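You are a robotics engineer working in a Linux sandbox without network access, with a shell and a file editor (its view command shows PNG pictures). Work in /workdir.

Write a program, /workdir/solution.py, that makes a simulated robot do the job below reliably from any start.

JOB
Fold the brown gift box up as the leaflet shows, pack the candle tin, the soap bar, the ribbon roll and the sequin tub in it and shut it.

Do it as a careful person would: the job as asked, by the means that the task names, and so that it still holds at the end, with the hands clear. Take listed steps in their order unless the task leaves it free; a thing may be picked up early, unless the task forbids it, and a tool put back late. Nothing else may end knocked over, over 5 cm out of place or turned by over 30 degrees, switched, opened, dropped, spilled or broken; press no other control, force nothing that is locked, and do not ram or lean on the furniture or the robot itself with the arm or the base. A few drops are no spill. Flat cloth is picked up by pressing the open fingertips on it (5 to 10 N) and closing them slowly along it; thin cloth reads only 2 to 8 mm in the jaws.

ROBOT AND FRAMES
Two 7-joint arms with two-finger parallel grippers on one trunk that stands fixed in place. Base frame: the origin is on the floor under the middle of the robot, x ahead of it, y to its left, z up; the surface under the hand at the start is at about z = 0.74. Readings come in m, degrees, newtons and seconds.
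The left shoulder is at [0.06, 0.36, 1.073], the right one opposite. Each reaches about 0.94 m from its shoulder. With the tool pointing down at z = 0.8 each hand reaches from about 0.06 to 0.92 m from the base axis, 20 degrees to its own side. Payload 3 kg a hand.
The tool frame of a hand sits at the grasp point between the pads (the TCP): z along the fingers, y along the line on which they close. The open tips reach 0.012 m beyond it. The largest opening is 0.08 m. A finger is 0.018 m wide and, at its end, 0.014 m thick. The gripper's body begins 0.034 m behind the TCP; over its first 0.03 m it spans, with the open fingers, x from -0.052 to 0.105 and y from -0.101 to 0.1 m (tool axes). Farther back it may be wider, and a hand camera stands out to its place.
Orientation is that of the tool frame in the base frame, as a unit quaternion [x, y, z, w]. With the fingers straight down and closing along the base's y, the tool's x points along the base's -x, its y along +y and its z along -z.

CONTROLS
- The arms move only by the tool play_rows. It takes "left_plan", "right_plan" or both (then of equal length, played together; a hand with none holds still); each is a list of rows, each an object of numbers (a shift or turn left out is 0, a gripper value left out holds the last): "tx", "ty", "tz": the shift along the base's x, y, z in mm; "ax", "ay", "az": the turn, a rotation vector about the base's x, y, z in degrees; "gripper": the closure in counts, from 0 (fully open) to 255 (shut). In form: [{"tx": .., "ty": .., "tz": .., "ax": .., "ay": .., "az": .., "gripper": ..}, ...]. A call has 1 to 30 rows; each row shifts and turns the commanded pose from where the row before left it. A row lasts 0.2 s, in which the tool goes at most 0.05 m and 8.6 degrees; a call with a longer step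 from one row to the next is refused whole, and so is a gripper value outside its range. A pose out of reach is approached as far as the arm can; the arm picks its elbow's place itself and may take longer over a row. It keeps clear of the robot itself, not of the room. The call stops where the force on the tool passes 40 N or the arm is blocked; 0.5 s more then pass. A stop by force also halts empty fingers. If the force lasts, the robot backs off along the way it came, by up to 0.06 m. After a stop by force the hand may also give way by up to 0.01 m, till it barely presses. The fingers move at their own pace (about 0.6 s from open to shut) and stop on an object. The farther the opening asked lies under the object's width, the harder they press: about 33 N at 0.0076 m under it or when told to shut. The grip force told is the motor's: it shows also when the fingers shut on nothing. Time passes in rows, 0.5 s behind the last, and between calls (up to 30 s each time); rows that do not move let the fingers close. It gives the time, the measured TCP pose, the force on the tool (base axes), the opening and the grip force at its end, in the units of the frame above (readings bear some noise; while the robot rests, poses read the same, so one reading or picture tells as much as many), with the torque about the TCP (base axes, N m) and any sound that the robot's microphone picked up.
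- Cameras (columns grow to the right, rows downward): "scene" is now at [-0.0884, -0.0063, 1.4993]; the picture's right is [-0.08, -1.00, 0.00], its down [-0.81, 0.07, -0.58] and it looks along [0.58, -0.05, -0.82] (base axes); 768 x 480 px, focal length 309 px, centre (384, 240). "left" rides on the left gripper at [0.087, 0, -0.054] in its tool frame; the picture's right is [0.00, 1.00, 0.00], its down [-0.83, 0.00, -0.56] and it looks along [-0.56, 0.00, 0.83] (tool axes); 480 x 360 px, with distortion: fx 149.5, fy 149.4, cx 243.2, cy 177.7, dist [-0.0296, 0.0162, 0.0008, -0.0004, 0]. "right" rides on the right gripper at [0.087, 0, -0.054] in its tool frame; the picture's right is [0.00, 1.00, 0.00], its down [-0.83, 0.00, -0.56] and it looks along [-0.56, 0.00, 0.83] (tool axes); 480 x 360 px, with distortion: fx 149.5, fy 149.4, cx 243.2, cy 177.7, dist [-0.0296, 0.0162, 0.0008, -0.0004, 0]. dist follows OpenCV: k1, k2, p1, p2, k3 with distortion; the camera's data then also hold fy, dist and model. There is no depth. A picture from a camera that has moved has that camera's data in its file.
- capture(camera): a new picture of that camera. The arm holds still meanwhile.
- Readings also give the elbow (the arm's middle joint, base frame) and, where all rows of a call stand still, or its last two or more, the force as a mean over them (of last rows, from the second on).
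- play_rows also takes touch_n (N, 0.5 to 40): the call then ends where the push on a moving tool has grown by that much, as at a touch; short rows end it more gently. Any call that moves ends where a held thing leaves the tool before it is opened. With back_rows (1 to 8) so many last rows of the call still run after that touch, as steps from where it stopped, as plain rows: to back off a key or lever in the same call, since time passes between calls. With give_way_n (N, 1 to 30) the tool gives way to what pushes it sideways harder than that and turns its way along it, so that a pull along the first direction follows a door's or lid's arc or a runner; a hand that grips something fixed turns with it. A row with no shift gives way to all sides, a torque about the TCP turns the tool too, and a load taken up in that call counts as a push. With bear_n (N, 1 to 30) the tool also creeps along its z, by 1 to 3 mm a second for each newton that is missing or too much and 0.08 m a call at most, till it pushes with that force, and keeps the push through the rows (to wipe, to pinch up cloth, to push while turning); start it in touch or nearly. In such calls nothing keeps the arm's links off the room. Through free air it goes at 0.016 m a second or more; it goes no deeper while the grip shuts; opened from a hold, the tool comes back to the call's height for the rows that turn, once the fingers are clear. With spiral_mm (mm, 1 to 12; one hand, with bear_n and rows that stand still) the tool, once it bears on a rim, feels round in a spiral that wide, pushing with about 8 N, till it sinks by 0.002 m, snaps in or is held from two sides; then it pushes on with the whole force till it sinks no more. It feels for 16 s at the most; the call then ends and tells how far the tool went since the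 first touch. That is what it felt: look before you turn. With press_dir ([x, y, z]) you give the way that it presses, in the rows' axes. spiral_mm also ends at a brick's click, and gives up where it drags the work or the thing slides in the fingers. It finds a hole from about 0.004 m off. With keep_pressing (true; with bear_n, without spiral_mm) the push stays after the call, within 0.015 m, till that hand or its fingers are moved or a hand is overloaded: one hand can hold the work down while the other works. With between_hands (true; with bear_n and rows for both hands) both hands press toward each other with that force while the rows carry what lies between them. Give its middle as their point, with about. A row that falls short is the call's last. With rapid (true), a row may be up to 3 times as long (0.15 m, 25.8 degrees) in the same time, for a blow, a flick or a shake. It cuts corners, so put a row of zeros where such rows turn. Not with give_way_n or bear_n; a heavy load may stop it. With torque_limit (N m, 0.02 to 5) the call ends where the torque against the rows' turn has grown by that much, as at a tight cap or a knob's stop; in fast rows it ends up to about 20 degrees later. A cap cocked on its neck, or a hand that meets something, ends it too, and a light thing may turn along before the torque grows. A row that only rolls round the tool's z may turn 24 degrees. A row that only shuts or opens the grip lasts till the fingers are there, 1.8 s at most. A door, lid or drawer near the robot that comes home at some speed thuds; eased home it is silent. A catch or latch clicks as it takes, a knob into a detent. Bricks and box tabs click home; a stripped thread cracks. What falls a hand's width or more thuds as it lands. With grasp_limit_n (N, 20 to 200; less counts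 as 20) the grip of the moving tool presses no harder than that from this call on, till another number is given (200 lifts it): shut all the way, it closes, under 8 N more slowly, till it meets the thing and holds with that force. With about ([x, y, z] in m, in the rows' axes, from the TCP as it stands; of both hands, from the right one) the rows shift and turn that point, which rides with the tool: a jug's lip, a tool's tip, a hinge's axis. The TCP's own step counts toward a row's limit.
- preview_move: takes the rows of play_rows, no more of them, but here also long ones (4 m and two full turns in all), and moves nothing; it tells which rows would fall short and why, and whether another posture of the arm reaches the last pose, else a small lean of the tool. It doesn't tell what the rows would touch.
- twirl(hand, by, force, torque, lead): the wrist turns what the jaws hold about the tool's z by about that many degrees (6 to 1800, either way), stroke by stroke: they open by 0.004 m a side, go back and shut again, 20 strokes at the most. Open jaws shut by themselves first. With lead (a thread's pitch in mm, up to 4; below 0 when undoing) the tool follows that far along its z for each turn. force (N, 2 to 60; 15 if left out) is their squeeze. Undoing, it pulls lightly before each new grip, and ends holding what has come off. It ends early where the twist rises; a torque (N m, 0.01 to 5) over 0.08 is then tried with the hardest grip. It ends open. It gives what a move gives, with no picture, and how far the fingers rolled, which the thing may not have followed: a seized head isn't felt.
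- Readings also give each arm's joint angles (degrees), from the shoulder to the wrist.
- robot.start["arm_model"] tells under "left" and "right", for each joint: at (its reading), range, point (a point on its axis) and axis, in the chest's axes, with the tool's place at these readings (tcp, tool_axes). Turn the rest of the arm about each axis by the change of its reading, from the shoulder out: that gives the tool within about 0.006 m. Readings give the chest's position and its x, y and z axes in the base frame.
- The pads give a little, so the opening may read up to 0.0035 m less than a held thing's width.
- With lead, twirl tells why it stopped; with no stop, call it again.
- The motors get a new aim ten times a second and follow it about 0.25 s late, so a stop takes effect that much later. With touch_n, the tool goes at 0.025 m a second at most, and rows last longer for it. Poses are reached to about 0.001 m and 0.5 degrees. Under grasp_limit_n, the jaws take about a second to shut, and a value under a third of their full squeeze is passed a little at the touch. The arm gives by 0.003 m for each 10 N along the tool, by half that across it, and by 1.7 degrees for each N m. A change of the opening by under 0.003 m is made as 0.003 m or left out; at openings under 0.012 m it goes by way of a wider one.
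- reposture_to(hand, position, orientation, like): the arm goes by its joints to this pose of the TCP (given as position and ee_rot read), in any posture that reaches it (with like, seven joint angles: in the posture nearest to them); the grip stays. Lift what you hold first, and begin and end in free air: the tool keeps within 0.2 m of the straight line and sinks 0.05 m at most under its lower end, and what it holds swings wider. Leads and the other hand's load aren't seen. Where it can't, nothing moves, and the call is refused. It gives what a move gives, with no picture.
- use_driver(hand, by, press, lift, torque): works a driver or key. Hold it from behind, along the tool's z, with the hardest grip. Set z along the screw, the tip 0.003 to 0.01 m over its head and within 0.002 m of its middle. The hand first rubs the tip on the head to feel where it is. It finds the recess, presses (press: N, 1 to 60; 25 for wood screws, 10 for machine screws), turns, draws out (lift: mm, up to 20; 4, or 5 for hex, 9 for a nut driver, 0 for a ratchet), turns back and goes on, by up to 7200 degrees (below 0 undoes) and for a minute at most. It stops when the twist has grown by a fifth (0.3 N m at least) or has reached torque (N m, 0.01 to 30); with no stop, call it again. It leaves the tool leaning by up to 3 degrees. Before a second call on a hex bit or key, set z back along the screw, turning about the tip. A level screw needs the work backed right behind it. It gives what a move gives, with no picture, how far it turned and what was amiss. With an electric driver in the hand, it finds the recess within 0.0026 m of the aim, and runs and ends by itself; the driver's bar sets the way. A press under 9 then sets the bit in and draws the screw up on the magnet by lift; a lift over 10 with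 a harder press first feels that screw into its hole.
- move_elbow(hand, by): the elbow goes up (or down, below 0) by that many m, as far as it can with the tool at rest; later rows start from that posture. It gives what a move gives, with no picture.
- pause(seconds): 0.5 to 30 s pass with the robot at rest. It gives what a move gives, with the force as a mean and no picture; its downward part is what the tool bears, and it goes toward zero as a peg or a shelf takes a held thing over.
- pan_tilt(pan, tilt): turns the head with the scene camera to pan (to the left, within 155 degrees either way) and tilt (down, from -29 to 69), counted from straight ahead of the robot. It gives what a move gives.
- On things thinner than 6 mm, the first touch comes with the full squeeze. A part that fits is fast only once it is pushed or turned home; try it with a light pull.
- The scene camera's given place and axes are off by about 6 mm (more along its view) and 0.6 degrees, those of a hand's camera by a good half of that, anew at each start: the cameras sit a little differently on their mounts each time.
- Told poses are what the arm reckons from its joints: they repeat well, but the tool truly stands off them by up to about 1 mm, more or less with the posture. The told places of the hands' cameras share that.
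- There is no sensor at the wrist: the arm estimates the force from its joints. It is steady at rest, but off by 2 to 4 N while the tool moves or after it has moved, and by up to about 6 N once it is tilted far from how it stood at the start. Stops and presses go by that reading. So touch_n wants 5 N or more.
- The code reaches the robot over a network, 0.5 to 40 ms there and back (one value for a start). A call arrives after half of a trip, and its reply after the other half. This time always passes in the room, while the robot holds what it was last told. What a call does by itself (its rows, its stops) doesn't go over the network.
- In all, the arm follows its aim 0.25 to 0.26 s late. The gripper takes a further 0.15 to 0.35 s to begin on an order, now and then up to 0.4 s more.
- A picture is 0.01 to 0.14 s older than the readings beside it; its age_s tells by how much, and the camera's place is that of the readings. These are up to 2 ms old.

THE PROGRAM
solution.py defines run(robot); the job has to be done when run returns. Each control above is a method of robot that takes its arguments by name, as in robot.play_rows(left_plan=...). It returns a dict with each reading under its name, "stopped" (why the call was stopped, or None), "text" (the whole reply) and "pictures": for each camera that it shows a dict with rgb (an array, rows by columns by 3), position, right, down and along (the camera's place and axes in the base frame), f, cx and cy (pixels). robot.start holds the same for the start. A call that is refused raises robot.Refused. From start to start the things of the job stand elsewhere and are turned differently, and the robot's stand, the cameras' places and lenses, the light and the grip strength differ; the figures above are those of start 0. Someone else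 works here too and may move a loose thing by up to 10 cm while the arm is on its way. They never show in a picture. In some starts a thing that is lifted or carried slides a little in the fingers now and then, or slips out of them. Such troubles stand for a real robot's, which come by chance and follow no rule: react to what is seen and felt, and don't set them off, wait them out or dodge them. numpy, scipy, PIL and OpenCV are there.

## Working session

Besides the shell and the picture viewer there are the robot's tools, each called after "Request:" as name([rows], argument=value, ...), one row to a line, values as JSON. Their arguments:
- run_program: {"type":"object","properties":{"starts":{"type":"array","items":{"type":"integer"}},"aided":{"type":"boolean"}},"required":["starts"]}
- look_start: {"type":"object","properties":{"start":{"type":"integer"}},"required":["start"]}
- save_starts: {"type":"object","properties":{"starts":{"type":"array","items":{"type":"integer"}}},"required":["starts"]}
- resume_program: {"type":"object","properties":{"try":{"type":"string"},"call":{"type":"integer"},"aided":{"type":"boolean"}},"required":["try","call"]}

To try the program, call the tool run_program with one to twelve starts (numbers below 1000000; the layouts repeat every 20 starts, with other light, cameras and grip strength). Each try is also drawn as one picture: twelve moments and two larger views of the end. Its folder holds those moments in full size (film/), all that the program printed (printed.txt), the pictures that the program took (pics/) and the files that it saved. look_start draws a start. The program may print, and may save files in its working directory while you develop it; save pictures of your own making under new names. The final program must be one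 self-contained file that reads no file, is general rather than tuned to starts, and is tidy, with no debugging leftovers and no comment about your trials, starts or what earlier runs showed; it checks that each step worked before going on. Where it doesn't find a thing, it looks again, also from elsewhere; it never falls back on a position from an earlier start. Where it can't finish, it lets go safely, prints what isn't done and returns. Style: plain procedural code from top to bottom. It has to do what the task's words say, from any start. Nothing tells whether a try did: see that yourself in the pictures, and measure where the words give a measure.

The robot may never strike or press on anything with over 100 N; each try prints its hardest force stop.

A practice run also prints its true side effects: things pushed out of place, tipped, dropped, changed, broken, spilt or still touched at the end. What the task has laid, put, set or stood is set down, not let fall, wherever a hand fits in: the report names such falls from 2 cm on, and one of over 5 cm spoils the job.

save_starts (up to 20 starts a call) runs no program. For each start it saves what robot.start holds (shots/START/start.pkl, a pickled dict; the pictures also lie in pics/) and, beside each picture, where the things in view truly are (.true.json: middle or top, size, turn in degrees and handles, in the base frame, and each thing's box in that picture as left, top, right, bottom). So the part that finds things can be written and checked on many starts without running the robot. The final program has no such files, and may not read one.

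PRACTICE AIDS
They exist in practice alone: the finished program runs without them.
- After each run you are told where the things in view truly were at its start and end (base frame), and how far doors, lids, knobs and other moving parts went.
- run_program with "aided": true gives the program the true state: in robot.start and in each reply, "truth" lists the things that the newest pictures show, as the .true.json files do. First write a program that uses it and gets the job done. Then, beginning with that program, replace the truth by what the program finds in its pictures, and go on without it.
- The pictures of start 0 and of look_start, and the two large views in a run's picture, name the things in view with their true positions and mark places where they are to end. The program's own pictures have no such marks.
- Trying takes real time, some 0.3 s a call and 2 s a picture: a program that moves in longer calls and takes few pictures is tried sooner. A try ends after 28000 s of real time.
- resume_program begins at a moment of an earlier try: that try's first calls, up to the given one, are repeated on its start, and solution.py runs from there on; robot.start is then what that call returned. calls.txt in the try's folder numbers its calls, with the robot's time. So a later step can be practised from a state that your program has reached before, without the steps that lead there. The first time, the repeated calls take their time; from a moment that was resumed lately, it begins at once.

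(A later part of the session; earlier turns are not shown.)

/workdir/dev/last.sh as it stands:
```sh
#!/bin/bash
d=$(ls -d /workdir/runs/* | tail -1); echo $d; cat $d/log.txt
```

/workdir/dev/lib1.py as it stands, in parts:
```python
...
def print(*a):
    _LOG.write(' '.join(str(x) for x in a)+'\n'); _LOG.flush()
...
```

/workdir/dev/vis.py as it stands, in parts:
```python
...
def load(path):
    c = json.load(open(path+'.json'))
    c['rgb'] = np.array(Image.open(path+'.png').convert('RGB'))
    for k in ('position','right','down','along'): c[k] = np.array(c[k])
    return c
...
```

```bash
cd /workdir; dev/last.sh; ls $(ls -d runs/* | tail -1)/pics/*.png
```

```text
/workdir/runs/025_start8
close 27 18 t=150.3 r [ 24.8 -84.6  38.4] F[-0.4 -0.1  2.2] w=20.2 Lbe=-2 Lfe=90 Ls=90 Rs=90 fw=90 in=62 top=97 | box [ 0.7 -0.8  1. ] -1 0 CLR 23 8.18 8.10
6.6
close 29 14 t=151.6 r [ 23.8 -87.7  38.8] F[ 0.1  1.5 -0.8] w=19.5 Lbe=-2 Lfe=90 Ls=90 Rs=90 fw=89 in=64 top=96 | box [-0.2 -2.9  2. ] -2 0 CLR 23 8.18 8.10
16.6
close 30 10 t=153.0 r [ 24.5 -89.   40.5] F[-1.4  3.2  1.7] w=18.2 Lbe=-2 Lfe=90 Ls=89 Rs=89 fw=89 in=71 top=91 | box [ 0.8 -3.8  2. ] -1 1 CLR 22 8.18 8.10
28.3
close 30 6 t=154.3 r [ 24.5 -89.1  40.5] F[-1.6  2.9  1.9] w=17.9 Lbe=-2 Lfe=90 Ls=89 Rs=89 fw=89 in=71 top=91 | box [ 0.8 -3.8  2. ] -1 1 CLR 22 8.18 8.10
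27.6
close 28 6 t=155.6 r [ 24.4 -89.5  39.5] F[-1.7  2.7  3.3] w=17.9 Lbe=-2 Lfe=90 Ls=89 Rs=89 fw=89 in=72 top=90 | box [ 0.8 -3.8  2. ] -1 0 CLR 22 8.18 8.10
28.0
close 25 6 t=157.0 r [ 24.5 -89.5  39. ] F[-3.4  2.1  9.9] w=17.9 Lbe=-2 Lfe=90 Ls=89 Rs=89 fw=89 in=74 top=89 | box [ 0.8 -3.8  1. ] -1 0 CLR 23 8.18 8.10
27.7
close 25 30 t=158.7 r [ 25.  -80.4  34.6] F[ 0.5 -2.4  0.8] w=30.7 Lbe=-2 Lfe=91 Ls=89 Rs=89 fw=90 in=63 top=85 | box [ 0.8 -1.8  2. ] -1 0 CLR 23 8.18 8.10
2.4
end t=158.7 Lbe=-2 Lfe=91 Ls=89 Rs=89 fw=90 in=63 top=85 | box [ 0.8 -1.8  2. ] -1 0
runs/025_start8/pics/103_right.png
runs/025_start8/pics/104_left.png
runs/025_start8/pics/113_left.png
runs/025_start8/pics/114_right.png
```

```bash
cd /workdir && ls dev runs && cat dev/motion.py
```

```text
dev:
build.sh
dbg.py
dry.py
fold.py
kin.py
last.sh
layouts.pkl
layouts.py
lib0.py
lib1.py
motion.py
vis.py

runs:
002_start0
003_start8
004_start8
005_start8
006_start8
007_start8
008_start8
009_start16
010_start8
011_start8
012_start8
013_start14
014_start8
015_start8
016_start8
017_start8
018_start8
019_start8
020_start8
021_start8
022_start8
023_start8
024_start8
025_start8
import math

import cv2
import numpy as np
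from scipy.spatial.transform import Rotation

TABLE = 740.0
CARD = 2.8
TIP = 12.0
FINGER = 14.0
X, Y, Z = np.eye(3)

BASES = {"left": np.array([60.0, 360.0, 0.0]), "right": np.array([60.0, -360.0, 0.0])}

state = {}


class Trouble(Exception):
    """A step cannot be done."""


def unit(v):
    return np.asarray(v, float) / np.linalg.norm(v)


def turn(axis, degrees):
    return Rotation.from_rotvec(unit(axis) * math.radians(degrees)).as_matrix()


def sin(degrees):
    return np.sin(np.radians(degrees))


def cos(degrees):
    return np.cos(np.radians(degrees))


def measured(hand):
    reading = state["reading"]
    return (np.array(reading[hand + "_position"]) * 1000,
            Rotation.from_quat(reading[hand + "_ee_rot"]).as_matrix())


def force(hand):
    return np.array(state["reading"][hand + "_force"])


def rows_for(hand, stops, speed):
    place, axes, gap = state["aim"][hand]
    rows = []
    for new_place, new_axes, gap in stops:
        spin = Rotation.from_matrix(new_axes @ axes.T).as_rotvec(degrees=True)
        count = max(1, math.ceil(max(np.linalg.norm(new_place - place) / (0.2 * speed), np.linalg.norm(spin) / 8)))
        for i in range(1, count + 1):
            part = Rotation.from_rotvec(spin * i / count, degrees=True).as_matrix()
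            rows.append((place + (new_place - place) * i / count, part @ axes, gap))
        place, axes = new_place, new_axes
    return rows


def move_both(robot, ways, speed=200, **options):
    """Lead each hand through its stops (place, axes, opening); tells whether all of them were reached."""
    aims = {hand: rows_for(hand, stops, speed) for hand, stops in ways.items()}
    count = max(len(rows) for rows in aims.values())
    watch(aims)
    for first in range(0, count, 30):
        plans = {}
        for hand, rows in aims.items():
            plan = plans[hand + "_plan"] = []
            for i in range(first, min(first + 30, count)):
                place, axes, gap = rows[min(i, len(rows) - 1)]
                old_place, old_axes, _ = state["aim"][hand]
                spin = Rotation.from_matrix(axes @ old_axes.T).as_rotvec(degrees=True)
                row = dict(zip(("tx", "ty", "tz", "ax", "ay", "az"), map(float, [*(place - old_place), *spin])))
                plan.append(dict(row, gripper=int(round(255 * (1 - gap / 80)))))
                state["aim"][hand] = (place, axes, gap)
        reading = state["reading"] = robot.play_rows(**plans, **options)
        note(reading)
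        halted = reading["stopped"] or "short" in reading["text"]
        if halted or "bear_n" in options:
            for hand in ways:
                state["aim"][hand] = (*measured(hand), state["aim"][hand][2])
        if halted:
            return False
    return True


def move(robot, hand, stops, speed=200, **options):
    return move_both(robot, {hand: stops}, speed, **options)


def at(point, camera, gap, fingers=-Z, across=0.0, side=X, ahead=0.0):
    """A stop, from box coordinates: the fingertips' end lies at point."""
    origin, frame = state["frame"]
    z = unit(fingers)
    x = unit(camera - z * (camera @ z))
    y = np.cross(z, x)
    y = y if y @ side > 0 else -y
    place = origin + frame @ (np.asarray(point, float) - TIP * z - across * y - ahead * x)
    x, z = frame @ x, frame @ z
    return place, np.column_stack([x, np.cross(z, x), z]), gap


def raised(stop, height):
    place, axes, gap = stop
    return np.array([place[0], place[1], max(place[2], TABLE + height)]), axes, gap


def shifted(stop, by):
    return stop[0] + by, stop[1], stop[2]


def over_to(hand, stop, height=90):
    return [raised(state["aim"][hand], height), raised(stop, height), stop]


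def leaning(toward, degrees):
    """The fingers' direction when the wrist leans toward a level direction."""
    return -Z * cos(degrees) - toward * sin(degrees)


def pressed(hand, stop, sink):
    """The aim that presses straight down; the arm, as it gives, would else slide away from its base."""
    back = BASES[hand] - stop[0] * [1, 1, 0]
    return shifted(stop, sink * (0.38 * unit(back) - Z))


def hold(robot, hand, stop, sink=10, height=90):
    move(robot, hand, over_to(hand, shifted(stop, 8 * Z), height))
    move(robot, hand, [shifted(stop, Z), pressed(hand, stop, sink)], speed=25)
    rep('hold', hand)
```

```bash
cd /workdir && cat dev/fold.py dev/dbg.py dev/build.sh dev/last.sh; cat /tmp/r.py; echo ------; cat /tmp/r2.py
```

```text
def lift_edge(robot, hand, arc, out, first, overhangs=False):
    """Push a fingertip against the cut edge of a flap and raise it by friction; gives how far off the edge lay."""
    out = state["frame"][1] @ out
    start = arc[0]
    move(robot, hand, over_to(hand, shifted(start, 8 * out + 10 * Z)))
    move(robot, hand, [shifted(start, 8 * out - (9 if overhangs else 2.5) * Z)], speed=25)
    level = (measured(hand)[0] - start[0])[2] * Z - 0.6 * Z; rep('table', hand)
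    for count in (first, len(arc))[overhangs:]:
        asked = -3
        for _ in range(5):
            move(robot, hand, [shifted(start, level + asked * out)], speed=25)
            found = (measured(hand)[0] - start[0]) @ out; rep(f'edge {asked:.1f} {found:.1f}', hand)
            if found - asked > 3.5:
                break
            asked = found - 5.5
        push = np.interp(range(len(arc)), (first, len(arc)), (5, 1))
        way = [shifted(stop, level + (found - depth) * out) for stop, depth in zip(arc[:count], push)]
        move(robot, hand, way + way[-1:] * 3); rep('lifted', hand)
        if count < len(arc):
            clear = shifted(start, level + (found + 5) * out)
            move(robot, hand, [raised(clear, way[-1][0][2] - TABLE), shifted(clear, 3 * Z), shifted(clear, -Z)], speed=50); rep('rest', hand)
    return (found + 1) * out


def crease(robot, hand, hinge, out, length, camera, final, lean=0, overhangs=False):
    """Lift a flat flap by its edge and bend it over, so far that it springs back to upright."""
    hinge = np.array([*hinge, 0.0])

    def corner(reach, height, angle=0):
        fingers = leaning(camera, np.interp(angle, (45, 105), (0, lean))) + np.interp(angle, (20, 90), (0.03, -0.15)) * out
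        return at(hinge + reach * out + height * Z, camera, 0, fingers, -FINGER, out, 9)

    arc = [corner(length * cos(a), length * sin(a), a) for a in range(0, 61, 4)]
    offset = lift_edge(robot, hand, arc, out, 7, overhangs)
    way = [corner(length * cos(a) + CARD / 2, length * sin(a) - 10, a) for a in (75, 90)]
    way += [corner((length - 10) * cos(a) + CARD / 2 * sin(a), (length - 10) * sin(a) + CARD / 2 * (1 - cos(a)), a) for a in np.linspace(105, final, 4)]
    way = [shifted(stop, offset) for stop in way]
    move(robot, hand, way + way[-1:] * 18, speed=50); rep('bent', hand)
    move(robot, hand, way[-2:-5:-1] + [corner(8, length - 10, 105), corner(8, 78, 105)], speed=80); rep('done', hand)


def fold_ear(robot, hand, sx, sy, final=168):
    hinge = np.array([sx * 100, sy * 88.0, 25.0])
    out, along = sx * X, sy * Y

    def push(a):
        ray = along * cos(a) - out * sin(a)
        normal = out * cos(a) + along * sin(a)
        fingers = leaning(out, 12 * cos(a))
        return at(hinge + 42 * ray + normal * (CARD / 2 + FINGER * abs(normal[0]) + 9 * abs(normal[1])), along, 0, fingers)

    move(robot, hand, over_to(hand, push(-30)))
    move(robot, hand, [push(a) for a in np.linspace(0, 90, 7)], speed=60); rep('ear 90', hand)
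    move(robot, hand, [push(a) for a in np.linspace(105, final, 5)] + [push(final)] * 15, speed=60); rep('ear bent', hand)
    move(robot, hand, [push(130), push(100), push(85), raised(push(85), 90)], speed=100); rep('ear done', hand)


def drag(robot, A, B, goal):
    origin, frame = state["frame"]
    spots = {B: np.array([50, -20, CARD]), A: np.array([50, 250, CARD])}
    for hand, spot in spots.items():
        hold(robot, hand, at(spot, -X, 0), sink=3, height=40)
    spin = np.degrees(np.arctan2(frame[1, 0], frame[0, 0]))
    ways = {A: [], B: []}
    for part in np.linspace(0, 1, int(np.linalg.norm(goal - origin) / 5 + abs(spin)) + 2)[1:]:
        state["frame"] = origin + (goal - origin) * part, turn(Z, -spin * part) @ frame
        for hand, spot in spots.items():
            ways[hand].append(pressed(hand, at(spot, -X, 0), 3))
    move_both(robot, ways); rep('dragged', A)
    move_both(robot, {hand: [raised(state["aim"][hand], 60)] for hand in spots})


def nudge_side(robot, hand, sx, y, camera, final=94):
    out = sx * X
    push = lambda a: at((sx * (98 + 40 * cos(a)), y, 41), camera, 0, leaning(out, 8), -FINGER, out)
    move(robot, hand, over_to(hand, push(55)))
    move(robot, hand, [push(final)] * 4, speed=30); rep('nudged', hand)
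    move(robot, hand, [push(65), raised(push(65), 90)], speed=100); rep('nudge done', hand)


def roll_front_wall(robot, hand, x=25, gap=32):
    def face(wall, curl, reach):
        angles = np.array([wall, wall + curl / 2, wall + curl, wall + curl - 90])
        lengths = np.array([53.1, 7.1, reach, CARD / 2])
        return np.array([x, -91.8 - lengths @ cos(angles), CARD / 2 + lengths @ sin(angles)])

    def outer(point, lean=-2):
        return at(point, -X, gap, leaning(-Y, lean), gap / 2 + FINGER, Y)

    def inner(point, lean, gap=gap):
        return at(point, -X, gap, leaning(-Y, lean), gap / 2, Y)

    lift_edge(robot, hand, [outer(face(a, min(a, 18), 51)) for a in np.arange(0, 46, 1.8)], -Y, 12)
    for p, lean in ((face(58, 18, 51) - 9 * Z, 3), (face(72, 18, 42), 8), (face(90, 20, 42), 10), (face(91, 45, 40), 12), (face(91, 75, 38), 15)):
        move(robot, hand, [outer(p, lean)], speed=50); rep('wall', hand)
    for z, lean in ((58, 15), (48, 12), (38, 8), (30, 4), (22, 0)):
        move(robot, hand, [inner((x, -93.2 + gap * cos(lean) - 2, z), lean)], speed=25); rep('roll', hand)
    for g in (24, 18, 14):
        move(robot, hand, [inner((x, -93.2 + g, 22), 0, g)] * 4, speed=25); rep('close', hand); log(state['reading'][hand + '_grasp_force'])

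np.set_printoptions(suppress=True, precision=1, linewidth=200)
_LOG = open('log.txt', 'w')
def log(*a):
    _LOG.write(' '.join(str(x) for x in a)+'\n'); _LOG.flush()
SHORT = {'left side':'Ls','right side':'Rs','left front ear':'Lfe','right front ear':'Rfe','left back ear':'Lbe','right back ear':'Rbe','front wall':'fw','wall top':'top','inner wall':'in','back wall':'bw','lid':'lid','lid flap':'flap','left lid wing':'Lw','right lid wing':'Rw'}
import pickle
_REC = open('rec.pkl', 'wb')
def note(r):
    if 'left_position' in r and 'aim' in state:
        pickle.dump(dict({k: v for k, v in r.items() if k != 'pictures'}, aim=dict(state['aim']), frame=state.get('frame')), _REC); _REC.flush()
    extra = [l for l in r['text'].split('\n') if not l.startswith(('time','left_','right_','chest','head','left joints','right joints','taken','stops so far'))]
    if extra: log('  !!', extra)
    if 'truth' in r: state['truth'] = r['truth']
def tr():
    return {t['name'].replace('brown gift box', '').strip(): t for t in state.get('truth', [])}
def true_pose():
    T = tr()
    M = {'front wall': (0,-91.8), 'back wall': (0,91.4), 'left side': (-96.5,0), 'right side': (96.5,0)}
    flat = lambda *n: all(k in T and abs(T[k]['now'])<3 for k in n)
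    if flat('front wall'): M['wall top'] = (0,-144.9)
    if flat('back wall'): M['lid'] = (0,144.4)
    if flat('back wall','lid'): M['lid flap'] = (0,317.2); M['left lid wing'] = (-92,231); M['right lid wing'] = (92,231)
    A = [M[k] for k in M if k in T]; B = [T[k]['pivot'][:2] for k in M if k in T]
    if '' in T: A.append((0,0)); B.append(T['']['centre'][:2])
    if len(A) < 2: return None
    A = np.array(A)@[1,1j]; B = np.array(B)@[1,1j]*1000
    w = np.sum((B-B.mean())*np.conj(A-A.mean())); w /= abs(w)
    o = B.mean()-w*A.mean()
    return np.array([o.real, o.imag, np.degrees(np.angle(w))])
def frame_from_truth():
    x, y, yaw = true_pose()
    F = turn(Z, yaw)
    if F[0,0] < 0: F[:,0] *= -1
    state['frame'] = (np.array([x, y, TABLE]), F)
def angles():
    return {SHORT[k]: t['now'] for k, t in tr().items() if 'now' in t}
def rep(tag, h=None):
    r = state['reading']; T = tr()
    s = f"{tag} t={r['time']}"
    o, F = state['frame']
    if h: s += f" {h[0]} {F.T@(measured(h)[0]-o)} F{F.T@force(h)} w={r[h+'_gripper_width']*1000:.1f}"
    s += ' ' + ' '.join(f'{k}={v:.0f}' for k, v in sorted(angles().items()) if abs(v) > 1.5)
    if '' in T: s += f" | box {F.T@(np.array(T['']['centre'])*1000-o)} {T['']['yaw']:.0f} {T['']['tilt']}"
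    if W['c'][0] < 40: s += ' CLR %.0f %s %s' % W['c']
    if W['j'][0] < 12: s += ' LIM %.0f %s' % W['j']
    if W['e'] > 2: s += ' IKERR %.0f' % W['e']
    W.update(c=(999,'',''), j=(999,''), e=0)
    log(s)
def snap(robot, *cams):
    for c in cams or ('scene',): note(robot.capture(camera=c))
def begin(robot):
    state['reading'] = robot.start
    if 'left_position' not in robot.start: state['reading'] = robot.pause(seconds=0.5)
    note(state['reading'])
    state['aim'] = {h: (*measured(h), min(80, state['reading'][h+'_gripper_width']*1000)) for h in ('left','right')}
    if 'RESUME' in globals() and state['reading']['time'] > 5:
        state['aim'] = {h: (np.array(a[0]), np.array(a[1]), a[2]) for h, a in RESUME['aim'].items()}
        state['frame'] = tuple(map(np.array, RESUME['frame']))

W = dict(c=(999,'',''), j=(999,''), e=0)
def watch(aims):
    r = state['reading']
    q = {h: np.radians(r[h+'_joint angles']) for h in ('left','right')}
    for i in range(max(len(v) for v in aims.values())):
        for h, rows in aims.items():
            if i < len(rows):
                q[h], e = ik(h, q[h], *rows[i][:2]); W['e'] = max(W['e'], e)
                m = np.degrees(np.minimum(q[h]-LIM[:,0], LIM[:,1]-q[h]))
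                if m.min() < W['j'][0]: W['j'] = (m.min(), h[0]+str(m.argmin()+1))
        W['c'] = min(W['c'], clearance(q['left'], q['right']))
#!/bin/bash
cd /workdir; cat dev/motion.py dev/kin.py dev/dbg.py dev/fold.py > solution.py; cat >> solution.py
if [ -n "$1" ]; then python3 - $1 $2 >> solution.py <<'P'
import sys; sys.path.insert(0,'dev')
from kin import load_rec
t = [float(l.split()[1]) for l in open(f'runs/{sys.argv[1]}/calls.txt') if l.split()[0]==sys.argv[2]][0]
r = min(load_rec(f'runs/{sys.argv[1]}/rec.pkl'), key=lambda r: abs(r['time']-t))
print('RESUME =', dict(aim={h:(a[0].tolist(),a[1].tolist(),float(a[2])) for h,a in r['aim'].items()}, frame=[v.tolist() for v in r['frame']]))
P
fi
#!/bin/bash
d=$(ls -d /workdir/runs/* | tail -1); echo $d; cat $d/log.txt

def run(robot):
    begin(robot); snap(robot, 'right'); frame_from_truth()
    A, B = 'left', 'right'
    hold(robot, A, at((0,100,CARD), -X, 80), sink=7, height=25)
    for sx in (1, -1):
        nudge_side(robot, B, sx, -70, -Y)
    move(robot, B, [at((25,-200,150), -X, 32)])
    hold(robot, A, at((-45,70,CARD), -X, 80), height=25)
    snap(robot, 'right'); frame_from_truth()
    roll_front_wall(robot, B)
    snap(robot, 'left', 'right'); rep('end')
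------

def run(robot):
    begin(robot); snap(robot, 'right', 'left')
    A, B = 'left', 'right'
    inner = lambda z, g: at((25, -93.2+max(g,10), z), -X, g, -Z, max(g,10)/2, Y)
    for z, g in ((27,18),(29,14),(30,10),(30,6),(28,6),(25,6),(25,30)):
        move(robot, B, [inner(z, g)]*4, speed=25); rep(f'close {z} {g}', B); log(state['reading']['right_grasp_force'])
    snap(robot, 'left', 'right'); rep('end')
```

```bash
cd /workdir && cat dev/kin.py dev/dry.py dev/vis.py
```

```text
import numpy as np, pickle
from scipy.spatial.transform import Rotation
DH = [(0,333,0),(0,0,-90),(0,316,90),(82.5,0,90),(-82.5,384,-90),(0,0,90),(88,0,90)]
LIM = np.radians([[-164,164],[-99,99],[-164,164],[6,174],[-164,164],[-33,179],[-209,119]])
SG = np.array([1,1,1,-1,1,-1,1]); OFF = np.radians([0,0,0,0,0,180,45])
MIR = np.diag([1.,-1,1])
def frames(q):
    T = np.eye(4); T[:3,3] = (60,-360,740); out = []
    for (a,d,al),t in zip(DH, SG*q+OFF):
        ca,sa = np.cos(np.radians(al)),np.sin(np.radians(al)); c,s = np.cos(t),np.sin(t)
        T = T@np.array([[c,-s,0,a],[s*ca,c*ca,-sa,-sa*d],[s*sa,c*sa,ca,ca*d],[0,0,0,1]]); out.append(T)
    E = np.eye(4); E[:3,:3] = Rotation.from_euler('z',135,degrees=True).as_matrix(); E[2,3] = 207
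    out.append(T@E); return out
def toR(h, p, R):
    return (p, R) if h=='right' else (MIR@p, MIR@R@MIR)
def fk(h, q):
    T = frames(q)[-1]; return toR(h, T[:3,3], T[:3,:3])
def jac(Ts):
    p = Ts[-1][:3,3]
    return np.array([[*np.cross(T[:3,2], p-T[:3,3])/1000, *T[:3,2]] for T in Ts[:7]]).T*SG
def load_rec(path):
    out = []
    with open(path,'rb') as f:
        while True:
            try: out.append(pickle.load(f))
            except Exception: return out
def ik(h, q, p, R, pull=0.0, Q0=np.radians([0,0,0,90,0,73,-45]), iters=6):
    p, R = toR(h, p, R); q = q.copy()
    for i in range(iters):
        Ts = frames(q); J = jac(Ts)
        e = np.r_[(p-Ts[-1][:3,3])/1000, Rotation.from_matrix(R@Ts[-1][:3,:3].T).as_rotvec()]
        if i and np.abs(e).max() < 1e-4: break
        P = J.T@np.linalg.inv(J@J.T+1e-4*np.eye(6))
        dq = P@e
        if i == 0: dq += (np.eye(7)-P@J)@(Q0-q)*pull
        q = np.clip(q+dq, LIM[:,0], LIM[:,1])
    return q, np.linalg.norm(e[:3])*1000
def seg(a,b,r,n): return [(*(np.array(a)+(np.array(b)-np.array(a))*t), r) for t in np.linspace(0,1,n)]
SPH = {
 2: seg((0,0,-200),(0,0,-60),58,4)+seg((82,0,0),(82,55,0),56,2),
 3: seg((0,0,0),(0,0,55),56,2)+seg((-82,70,0),(-82,120,0),56,2),
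 4: seg((0,0,-260),(0,10,-200),55,3)+seg((0,45,-160),(0,88,-70),36,4)+seg((0,85,-30),(0,75,5),45,2),
 5: seg((0,0,5),(45,0,5),48,2)+seg((88,-10,0),(88,40,0),44,3),
 7: seg((0,0,-170),(0,0,-125),44,3)+seg((0,-78,-58),(0,78,-58),23,8)+seg((0,-78,-82),(0,78,-82),24,8)+seg((-34,0,-60),(-34,0,-70),19,2)+seg((50,0,-80),(88,0,-68),18,3)+seg((0,0,0),(0,0,-25),16,2),
}
SPH = {k: np.array(v,float) for k,v in SPH.items()}
def spheres(h, q):
    Ts = frames(q); P = np.vstack([S[:,:3]@Ts[k][:3,:3].T+Ts[k][:3,3] for k,S in SPH.items()])
    return (P if h=='right' else P@MIR)
RAD = np.concatenate([S[:,3] for S in SPH.values()]); NAME = [f'{k+1}.{i}' for k,S in SPH.items() for i in range(len(S))]
def clearance(ql, qr):
    A, B = spheres('left', ql), spheres('right', qr)
    D = np.linalg.norm(A[:,None]-B[None],axis=2)-RAD[:,None]-RAD[None]
    i, j = np.unravel_index(D.argmin(), D.shape)
    return D[i,j], NAME[i], NAME[j]
import sys, os, json, pickle, numpy as np
sys.path.insert(0,'/workdir/dev')
import kin
from scipy.spatial.transform import Rotation
class Robot:
    class Refused(Exception): pass
    def __init__(s, n):
        s.start = pickle.load(open(f'/workdir/shots/{n}/start.pkl','rb'))
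        s.truth = s.start['truth'] = json.load(open(f'/workdir/shots/{n}/pics/000_scene.true.json'))['things']
        s.q = {h: np.radians(s.start[h+'_joint angles']) for h in ('left','right')}
        s.aim = {h: [np.array(s.start[h+'_position'])*1000, Rotation.from_quat(s.start[h+'_ee_rot']).as_matrix(), 80] for h in s.q}; s.t = 0
    def reading(s):
        r = dict(stopped=None, text='time', time=round(s.t,1), truth=s.truth, pictures={})
        for h in s.q:
            p,R = kin.fk(h,s.q[h])
            r.update({h+'_position':p/1000, h+'_ee_rot':Rotation.from_matrix(R).as_quat(), h+'_force':[0,0,0], h+'_torque':[0,0,0], h+'_gripper_width':s.aim[h][2]/1000, h+'_grasp_force':0, h+'_joint angles':np.degrees(s.q[h])})
        return r
    def play_rows(s, left_plan=None, right_plan=None, **k):
        for h,plan in (('left',left_plan),('right',right_plan)):
            for row in plan or []:
                a = s.aim[h]; a[0] = a[0]+[row.get(k,0) for k in ('tx','ty','tz')]
                a[1] = Rotation.from_rotvec([row.get(k,0) for k in ('ax','ay','az')],degrees=True).as_matrix()@a[1]
                if 'gripper' in row: a[2] = 80*(1-row['gripper']/255)
                s.q[h],_ = kin.ik(h,s.q[h],a[0],a[1])
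        s.t += 0.5+0.2*len(left_plan or right_plan); return s.reading()
    def pause(s, seconds): return s.reading()
    def capture(s, camera): return dict(text='time', truth=s.truth, pictures={})
os.makedirs('/tmp/dry',exist_ok=True); os.chdir('/tmp/dry')
for n in sys.argv[1:]:
    g = {}; exec(compile(open('/workdir/solution.py').read(),'solution.py','exec'), g); g['run'](Robot(int(n)))
    print('== start', n)
    for l in open('log.txt'):
        k = min([l.find(w) for w in (' CLR',' LIM',' IKERR') if w in l] or [-1])
        if k >= 0: print(l.split(' t=')[0], l[k:].rstrip())
import json, numpy as np, cv2
from PIL import Image
def load(path):
    c = json.load(open(path+'.json'))
    c['rgb'] = np.array(Image.open(path+'.png').convert('RGB'))
    for k in ('position','right','down','along'): c[k] = np.array(c[k])
    return c
def project(c, P):
    d = P - c['position']
    z = d @ c['along']; x = d @ c['right']/z; y = d @ c['down']/z
    if 'dist' in c:
        k1,k2,p1,p2,k3 = c['dist']; r2 = x*x+y*y
        s = 1+k1*r2+k2*r2**2+k3*r2**3
        x, y = x*s+2*p1*x*y+p2*(r2+2*x*x), y*s+p1*(r2+2*y*y)+2*p2*x*y
    return np.stack([c['cx']+c['f']*x, c['cy']+c.get('fy',c['f'])*y], -1)
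def ortho(c, o, yaw, xr, yr, res, z):
    ys = np.arange(yr[0], yr[1], res); xs = np.arange(xr[0], xr[1], res)
    Y, X = np.meshgrid(ys, xs)
    co, si = np.cos(yaw), np.sin(yaw)
    P = np.stack([o[0]+co*X-si*Y, o[1]+si*X+co*Y, np.full_like(X, z)], -1)
    uv = (project(c, P)-0.5).astype(np.float32)
    return cv2.remap(c['rgb'], uv[...,0], uv[...,1], cv2.INTER_CUBIC)
```

```bash
cd /workdir && cat runs/024_start8/log.txt; echo; cat runs/025_start8/log.txt; tail -30 runs/025_start8/calls.txt; ls runs/025_start8 runs/025_start8/pics runs/025_start8/film; cat shots/8/pics/000_scene.true.json | python3 -c "
import json,sys
for t in json.load(sys.stdin)['things']: print(t)"
```

```text
hold t=96.6 l [ 0.1 99.7 14.6] F[ 1.4  0.6 14. ] w=79.7 Lbe=-2 Ls=74 Rs=71 | box [ 0.1 -0.5  1. ] -1 0
nudged t=101.1 r [111.1 -69.9  51.3] F[ 2.2 -2.2  0.7] w=0.0 Lbe=-2 Ls=74 Rfe=94 Rs=92 | box [ 0.1 -0.5  1. ] -1 0
nudge done t=102.3 r [130.  -69.8  89.5] F[ 0.2 -0.6  0.6] w=0.0 Lbe=-2 Ls=74 Rfe=94 Rs=79 | box [ 0.1 -0.5  1. ] -1 0
nudged t=107.0 r [-111.6  -69.5   50.6] F[-1.2 -0.3 -0.3] w=0.0 Lbe=-2 Lfe=90 Ls=92 Rs=79 | box [-0.9  0.5  1. ] -1 0 CLR 37 8.18 8.19
nudge done t=108.1 r [-130.9  -69.8   89.5] F[-0.4  0.3  0.8] w=0.0 Lbe=-2 Lfe=90 Ls=80 Rs=79 | box [-0.9  0.5  1. ] -1 0
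hold t=113.9 l [-44.9  70.4  14.5] F[ 0.6  2.  19.8] w=80.0 Lbe=-2 Lfe=90 Ls=80 Rfe=94 Rs=79 | box [-0.9  0.5  1. ] -1 0
table t=116.8 r [  25.2 -240.5   13.4] F[-3.3 -3.1  6.8] w=31.7 Lbe=-2 Lfe=90 Ls=80 Rfe=94 Rs=79 | box [-0.3  0.1  1. ] -1 0
edge -3.0 -0.6 t=117.9 r [  25.4 -232.    13.7] F[ 0.6 -9.5  3.3] w=30.7 Lbe=-2 Lfe=90 Ls=80 Rfe=94 Rs=79 | box [-0.3  0.1  1. ] -1 0
edge -6.1 -1.4 t=118.6 r [  25.5 -231.2   13.7] F[ -0.2 -13.7   3.8] w=30.1 Lbe=-2 Lfe=90 Ls=80 Rfe=94 Rs=79 | box [-0.3  0.1  1. ] -1 0
lifted t=122.2 r [  25.5 -213.9   65.8] F[ 2.7 -5.4 -0.5] w=31.4 Lbe=-2 Lfe=90 Ls=80 Rfe=94 Rs=79 fw=18 in=11 top=12 | box [-0.3  2.1  1. ] -1 0
rest t=124.5 r [  25.  -236.1   13.4] F[-3.5 -0.3  7. ] w=31.7 Lbe=-2 Lfe=90 Ls=80 Rfe=94 Rs=79 fw=2 | box [-0.3  2.1  1. ] -1 0
edge -3.0 -2.3 t=125.5 r [  24.7 -230.3   13.6] F[-1.4 -2.2  3.1] w=31.7 Lbe=-2 Lfe=90 Ls=80 Rfe=94 Rs=79 fw=2 | box [-0.3  2.1  1. ] -1 0
edge -7.8 -3.3 t=126.2 r [  24.5 -229.3   13.6] F[-1.6 -9.8  4.4] w=30.4 Lbe=-2 Lfe=90 Ls=80 Rfe=94 Rs=79 fw=2 | box [-0.3  2.1  1. ] -1 0
lifted t=132.5 r [  24.3 -182.9  101.7] F[-0.2 -1.5 -2. ] w=31.7 Lbe=-2 Lfe=90 Ls=80 Rfe=94 Rs=79 fw=46 in=8 top=9 | box [-0.3  2.1  1. ] -1 0
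wall t=133.5 r [  24.5 -167.7  104.1] F[-0.6 -3.   3.1] w=31.7 Lbe=-2 Lfe=90 Ls=80 Rfe=94 Rs=79 fw=56 in=8 top=9 | box [-0.3  2.1  1. ] -1 0
wall t=134.6 r [  24.2 -142.4  107.8] F[-1.8 -0.8  0.3] w=31.7 Lbe=-2 Lfe=90 Ls=80 Rfe=94 Rs=79 fw=72 in=7 top=8 | box [-0.3  2.1  1. ] -1 0
wall t=135.9 r [  24.1 -109.9  107.5] F[ 0.4 -3.8 -1.1] w=31.7 Lbe=-2 Lfe=96 Ls=80 Rfe=96 Rs=79 fw=91 in=6 top=7 | box [-0.3  2.1  1. ] -1 0
wall t=137.1 r [ 24.3 -91.8  96.8] F[-2.1 -3.3  3.4] w=31.7 Lbe=-2 Lfe=114 Ls=80 Rfe=111 Rs=79 fw=94 in=13 top=22 | box [-0.3  2.1  1. ] -1 0
wall t=138.2 r [ 25.1 -80.6  76.6] F[-0.3  0.1  8.5] w=32.3 Lbe=-2 Lfe=105 Ls=80 Rfe=106 Rs=79 fw=93 in=14 top=52 | box [-0.3  2.1  1. ] -1 0
roll t=139.1 r [ 25.3 -81.2  70.2] F[-1.7  0.9 12. ] w=32.6 Lbe=-2 Lfe=106 Ls=82 Rfe=108 Rs=82 fw=90 in=14 top=64 | box [-0.3  2.1  1. ] -1 0 CLR 37 8.18 8.10
roll t=140.2 r [ 25.2 -78.9  61. ] F[-0.5  2.6 10.4] w=32.6 Lbe=-2 Lfe=108 Ls=91 Rfe=112 Rs=92 fw=91 in=13 top=85 | box [-0.3  2.1  1. ] -1 0 CLR 31 8.18 8.10
roll t=141.1 r [ 25.5 -78.4  61.5] F[-8.8 -1.5 34.2] w=32.6 Lbe=-2 Lfe=108 Ls=91 Rfe=111 Rs=92 fw=91 in=14 top=85 | box [-0.3  2.1  1. ] -1 0 CLR 25 8.18 8.10
  !! ['stopped in row 2 (right hand): the force on the tool passed its limit at 53 N (the readings are from after the stop); the commanded pose is now the measured one']
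roll t=141.9 r [ 26.7 -76.6  63.7] F[ 0.2 -2.1  5.7] w=32.0 Lbe=-2 Lfe=106 Ls=90 Rfe=109 Rs=90 fw=91 in=9 top=85 | box [0.7 3.2 1. ] 0 0 CLR 22 8.18 8.10
  !! ['stopped in row 5 (right hand): the force on the tool passed its limit at 48 N (the readings are from after the stop); the commanded pose is now the measured one']
roll t=143.3 r [ 28.  -76.   64.1] F[-1.4  0.1  7.1] w=32.3 Lbe=-2 Lfe=102 Ls=90 Rfe=106 Rs=90 fw=91 in=12 top=84 | box [1.7 3.2 1. ] 0 0 CLR 22 8.18 8.10
  !! ['stopped in row 6 (right hand): the force on the tool passed its limit at 46 N (the readings are from after the stop); the commanded pose is now the measured one']
close t=144.8 r [ 29.4 -75.1  62.8] F[2.4 0.5 3.9] w=37.4 Lbe=-2 Lfe=98 Ls=88 Rfe=101 Rs=89 fw=90 in=28 top=75 | box [1.7 3.2 2. ] 0 0 CLR 22 8.18 8.10
0.4
close t=147.4 r [ 26.1 -81.3  38.9] F[ 1.6  4.4 15.2] w=20.2 Lbe=-2 Lfe=91 Ls=90 Rfe=91 Rs=90 fw=90 in=60 top=98 | box [0.7 2.2 1. ] -1 0 CLR 22 8.18 8.10
7.4
close t=148.7 r [ 25.6 -83.9  38.3] F[-0.5  3.9 13.4] w=19.8 Lbe=-2 Lfe=90 Ls=90 Rfe=90 Rs=90 fw=90 in=62 top=97 | box [0.7 0.2 1. ] -1 0 CLR 23 8.18 8.10
17.2
end t=148.7 Lbe=-2 Lfe=90 Ls=90 Rs=90 fw=90 in=62 top=97 | box [0.7 0.2 1. ] -1 0

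close 27 18 t=150.3 r [ 24.8 -84.6  38.4] F[-0.4 -0.1  2.2] w=20.2 Lbe=-2 Lfe=90 Ls=90 Rs=90 fw=90 in=62 top=97 | box [ 0.7 -0.8  1. ] -1 0 CLR 23 8.18 8.10
6.6
close 29 14 t=151.6 r [ 23.8 -87.7  38.8] F[ 0.1  1.5 -0.8] w=19.5 Lbe=-2 Lfe=90 Ls=90 Rs=90 fw=89 in=64 top=96 | box [-0.2 -2.9  2. ] -2 0 CLR 23 8.18 8.10
16.6
close 30 10 t=153.0 r [ 24.5 -89.   40.5] F[-1.4  3.2  1.7] w=18.2 Lbe=-2 Lfe=90 Ls=89 Rs=89 fw=89 in=71 top=91 | box [ 0.8 -3.8  2. ] -1 1 CLR 22 8.18 8.10
28.3
close 30 6 t=154.3 r [ 24.5 -89.1  40.5] F[-1.6  2.9  1.9] w=17.9 Lbe=-2 Lfe=90 Ls=89 Rs=89 fw=89 in=71 top=91 | box [ 0.8 -3.8  2. ] -1 1 CLR 22 8.18 8.10
27.6
close 28 6 t=155.6 r [ 24.4 -89.5  39.5] F[-1.7  2.7  3.3] w=17.9 Lbe=-2 Lfe=90 Ls=89 Rs=89 fw=89 in=72 top=90 | box [ 0.8 -3.8  2. ] -1 0 CLR 22 8.18 8.10
28.0
close 25 6 t=157.0 r [ 24.5 -89.5  39. ] F[-3.4  2.1  9.9] w=17.9 Lbe=-2 Lfe=90 Ls=89 Rs=89 fw=89 in=74 top=89 | box [ 0.8 -3.8  1. ] -1 0 CLR 23 8.18 8.10
27.7
close 25 30 t=158.7 r [ 25.  -80.4  34.6] F[ 0.5 -2.4  0.8] w=30.7 Lbe=-2 Lfe=91 Ls=89 Rs=89 fw=90 in=63 top=85 | box [ 0.8 -1.8  2. ] -1 0 CLR 23 8.18 8.10
2.4
end t=158.7 Lbe=-2 Lfe=91 Ls=89 Rs=89 fw=90 in=63 top=85 | box [ 0.8 -1.8  2. ] -1 0
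59 118.6 s play_rows
60 122.2 s play_rows
61 124.5 s play_rows
62 125.5 s play_rows
63 126.2 s play_rows
64 132.5 s play_rows
65 133.5 s play_rows
66 134.6 s play_rows
67 135.9 s play_rows
68 137.1 s play_rows
69 138.2 s play_rows
70 139.1 s play_rows
71 140.2 s play_rows
72 141.1 s play_rows
73 141.9 s play_rows
74 143.3 s play_rows
75 144.8 s play_rows
76 147.4 s play_rows
77 148.7 s play_rows
78 148.7 s capture
79 148.8 s capture
80 150.3 s play_rows
81 151.6 s play_rows
82 153.0 s play_rows
83 154.3 s play_rows
84 155.6 s play_rows
85 157.0 s play_rows
86 158.7 s play_rows
87 158.7 s capture
88 158.7 s capture
runs/025_start8:
calls.txt
film
film.png
log.txt
pics
printed.txt
rec.pkl
solution.py

runs/025_start8/film:
00_92s.png
01_99s.png
02_105s.png
03_111s.png
04_118s.png
05_125s.png
06_125s.png
07_133s.png
08_140s.png
09_149s.png
10_157s.png
11_159s.png

runs/025_start8/pics:
103_right.json
103_right.png
104_left.json
104_left.png
113_left.json
113_left.png
114_right.json
114_right.png
{'name': 'brown gift box', 'centre': [0.542, -0.087, 0.741], 'size': [0.193, 0.183, 0.003], 'yaw': -1.0, 'tilt': 0, 'foot_top_z': [0.74, 0.743], 'box': [368, 228, 425, 274]}
{'name': 'candle tin', 'centre': [0.615, -0.406, 0.753], 'size': [0.054, 0.054, 0.026], 'yaw': -20.0, 'tilt': 0, 'foot_top_z': [0.74, 0.766], 'box': [471, 220, 488, 235]}
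{'name': 'brown gift box inside', 'top': [0.542, -0.085, 0.743], 'size': [0.166, 0.146], 'yaw': -1.0}
{'name': 'soap bar', 'centre': [0.544, -0.508, 0.752], 'size': [0.07, 0.044, 0.024], 'yaw': -123.0, 'tilt': 0, 'foot_top_z': [0.74, 0.764], 'box': [501, 232, 525, 250]}
{'name': 'ribbon roll', 'centre': [0.587, 0.372, 0.75], 'size': [0.044, 0.044, 0.02], 'yaw': 12.0, 'tilt': 0, 'foot_top_z': [0.74, 0.76], 'box': [256, 238, 270, 252]}
{'name': 'sequin tub', 'centre': [0.688, 0.34, 0.752], 'size': [0.044, 0.044, 0.025], 'yaw': -95.0, 'tilt': 0, 'foot_top_z': [0.74, 0.765], 'box': [270, 217, 284, 230]}
{'name': 'brown gift box lid flap', 'centre': [0.548, 0.253, 0.741], 'handles': [[0.548, 0.268, 0.741]], 'moves': 'turns', 'axis': [1.0, -0.02, 0.0], 'pivot': [0.548, 0.231, 0.741], 'now': 0.0, 'shut_open': [90.0, 0.0], 'box': [286, 234, 306, 274]}
{'name': 'brown gift box lid', 'centre': [0.546, 0.144, 0.741], 'moves': 'turns', 'axis': [1.0, -0.02, 0.0], 'pivot': [0.545, 0.058, 0.741], 'now': 0.0, 'shut_open': [90.0, 0.0], 'box': [299, 231, 354, 276]}
{'name': 'brown gift box inner wall', 'centre': [0.54, -0.264, 0.741], 'handles': [[0.539, -0.283, 0.741]], 'moves': 'turns', 'axis': [-1.0, 0.02, 0.0], 'pivot': [0.54, -0.238, 0.741], 'now': -0.0, 'shut_open': [90.0, 0.0], 'box': [433, 228, 458, 269]}
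{'name': 'brown gift box left lid wing', 'centre': [0.433, 0.15, 0.741], 'handles': [[0.417, 0.162, 0.741]], 'moves': 'turns', 'axis': [0.02, 1.0, 0.0], 'pivot': [0.454, 0.146, 0.741], 'now': 0.0, 'shut_open': [90.0, 0.0], 'box': [301, 273, 351, 287]}
{'name': 'brown gift box wall top', 'centre': [0.54, -0.235, 0.741], 'moves': 'turns', 'axis': [-1.0, 0.02, 0.0], 'pivot': [0.54, -0.231, 0.741], 'now': -0.0, 'shut_open': [90.0, 0.0], 'box': [432, 228, 443, 269]}
{'name': 'brown gift box front wall', 'centre': [0.541, -0.205, 0.741], 'moves': 'turns', 'axis': [-1.0, 0.02, 0.0], 'pivot': [0.541, -0.178, 0.741], 'now': -0.0, 'shut_open': [90.0, 0.0], 'box': [417, 227, 441, 271]}
{'name': 'brown gift box right lid wing', 'centre': [0.659, 0.146, 0.741], 'handles': [[0.675, 0.158, 0.741]], 'moves': 'turns', 'axis': [-0.02, -1.0, 0.0], 'pivot': [0.638, 0.143, 0.741], 'now': 0.0, 'shut_open': [90.0, 0.0], 'box': [308, 223, 352, 233]}
{'name': 'brown gift box back wall', 'centre': [0.544, 0.031, 0.741], 'moves': 'turns', 'axis': [1.0, -0.02, 0.0], 'pivot': [0.544, 0.005, 0.741], 'now': -0.0, 'shut_open': [90.0, 0.0], 'box': [352, 230, 369, 274]}
{'name': 'brown gift box left front ear', 'centre': [0.418, -0.202, 0.741], 'handles': [[0.428, -0.225, 0.741]], 'moves': 'turns', 'axis': [-1.0, 0.02, 0.0], 'pivot': [0.417, -0.173, 0.741], 'now': -0.0, 'shut_open': [90.0, 0.0], 'box': [424, 271, 444, 284]}
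{'name': 'brown gift box right front ear', 'centre': [0.664, -0.206, 0.741], 'handles': [[0.659, -0.229, 0.741]], 'moves': 'turns', 'axis': [-1.0, 0.02, 0.0], 'pivot': [0.665, -0.177, 0.741], 'now': -0.0, 'shut_open': [90.0, 0.0], 'box': [415, 218, 432, 228]}
```

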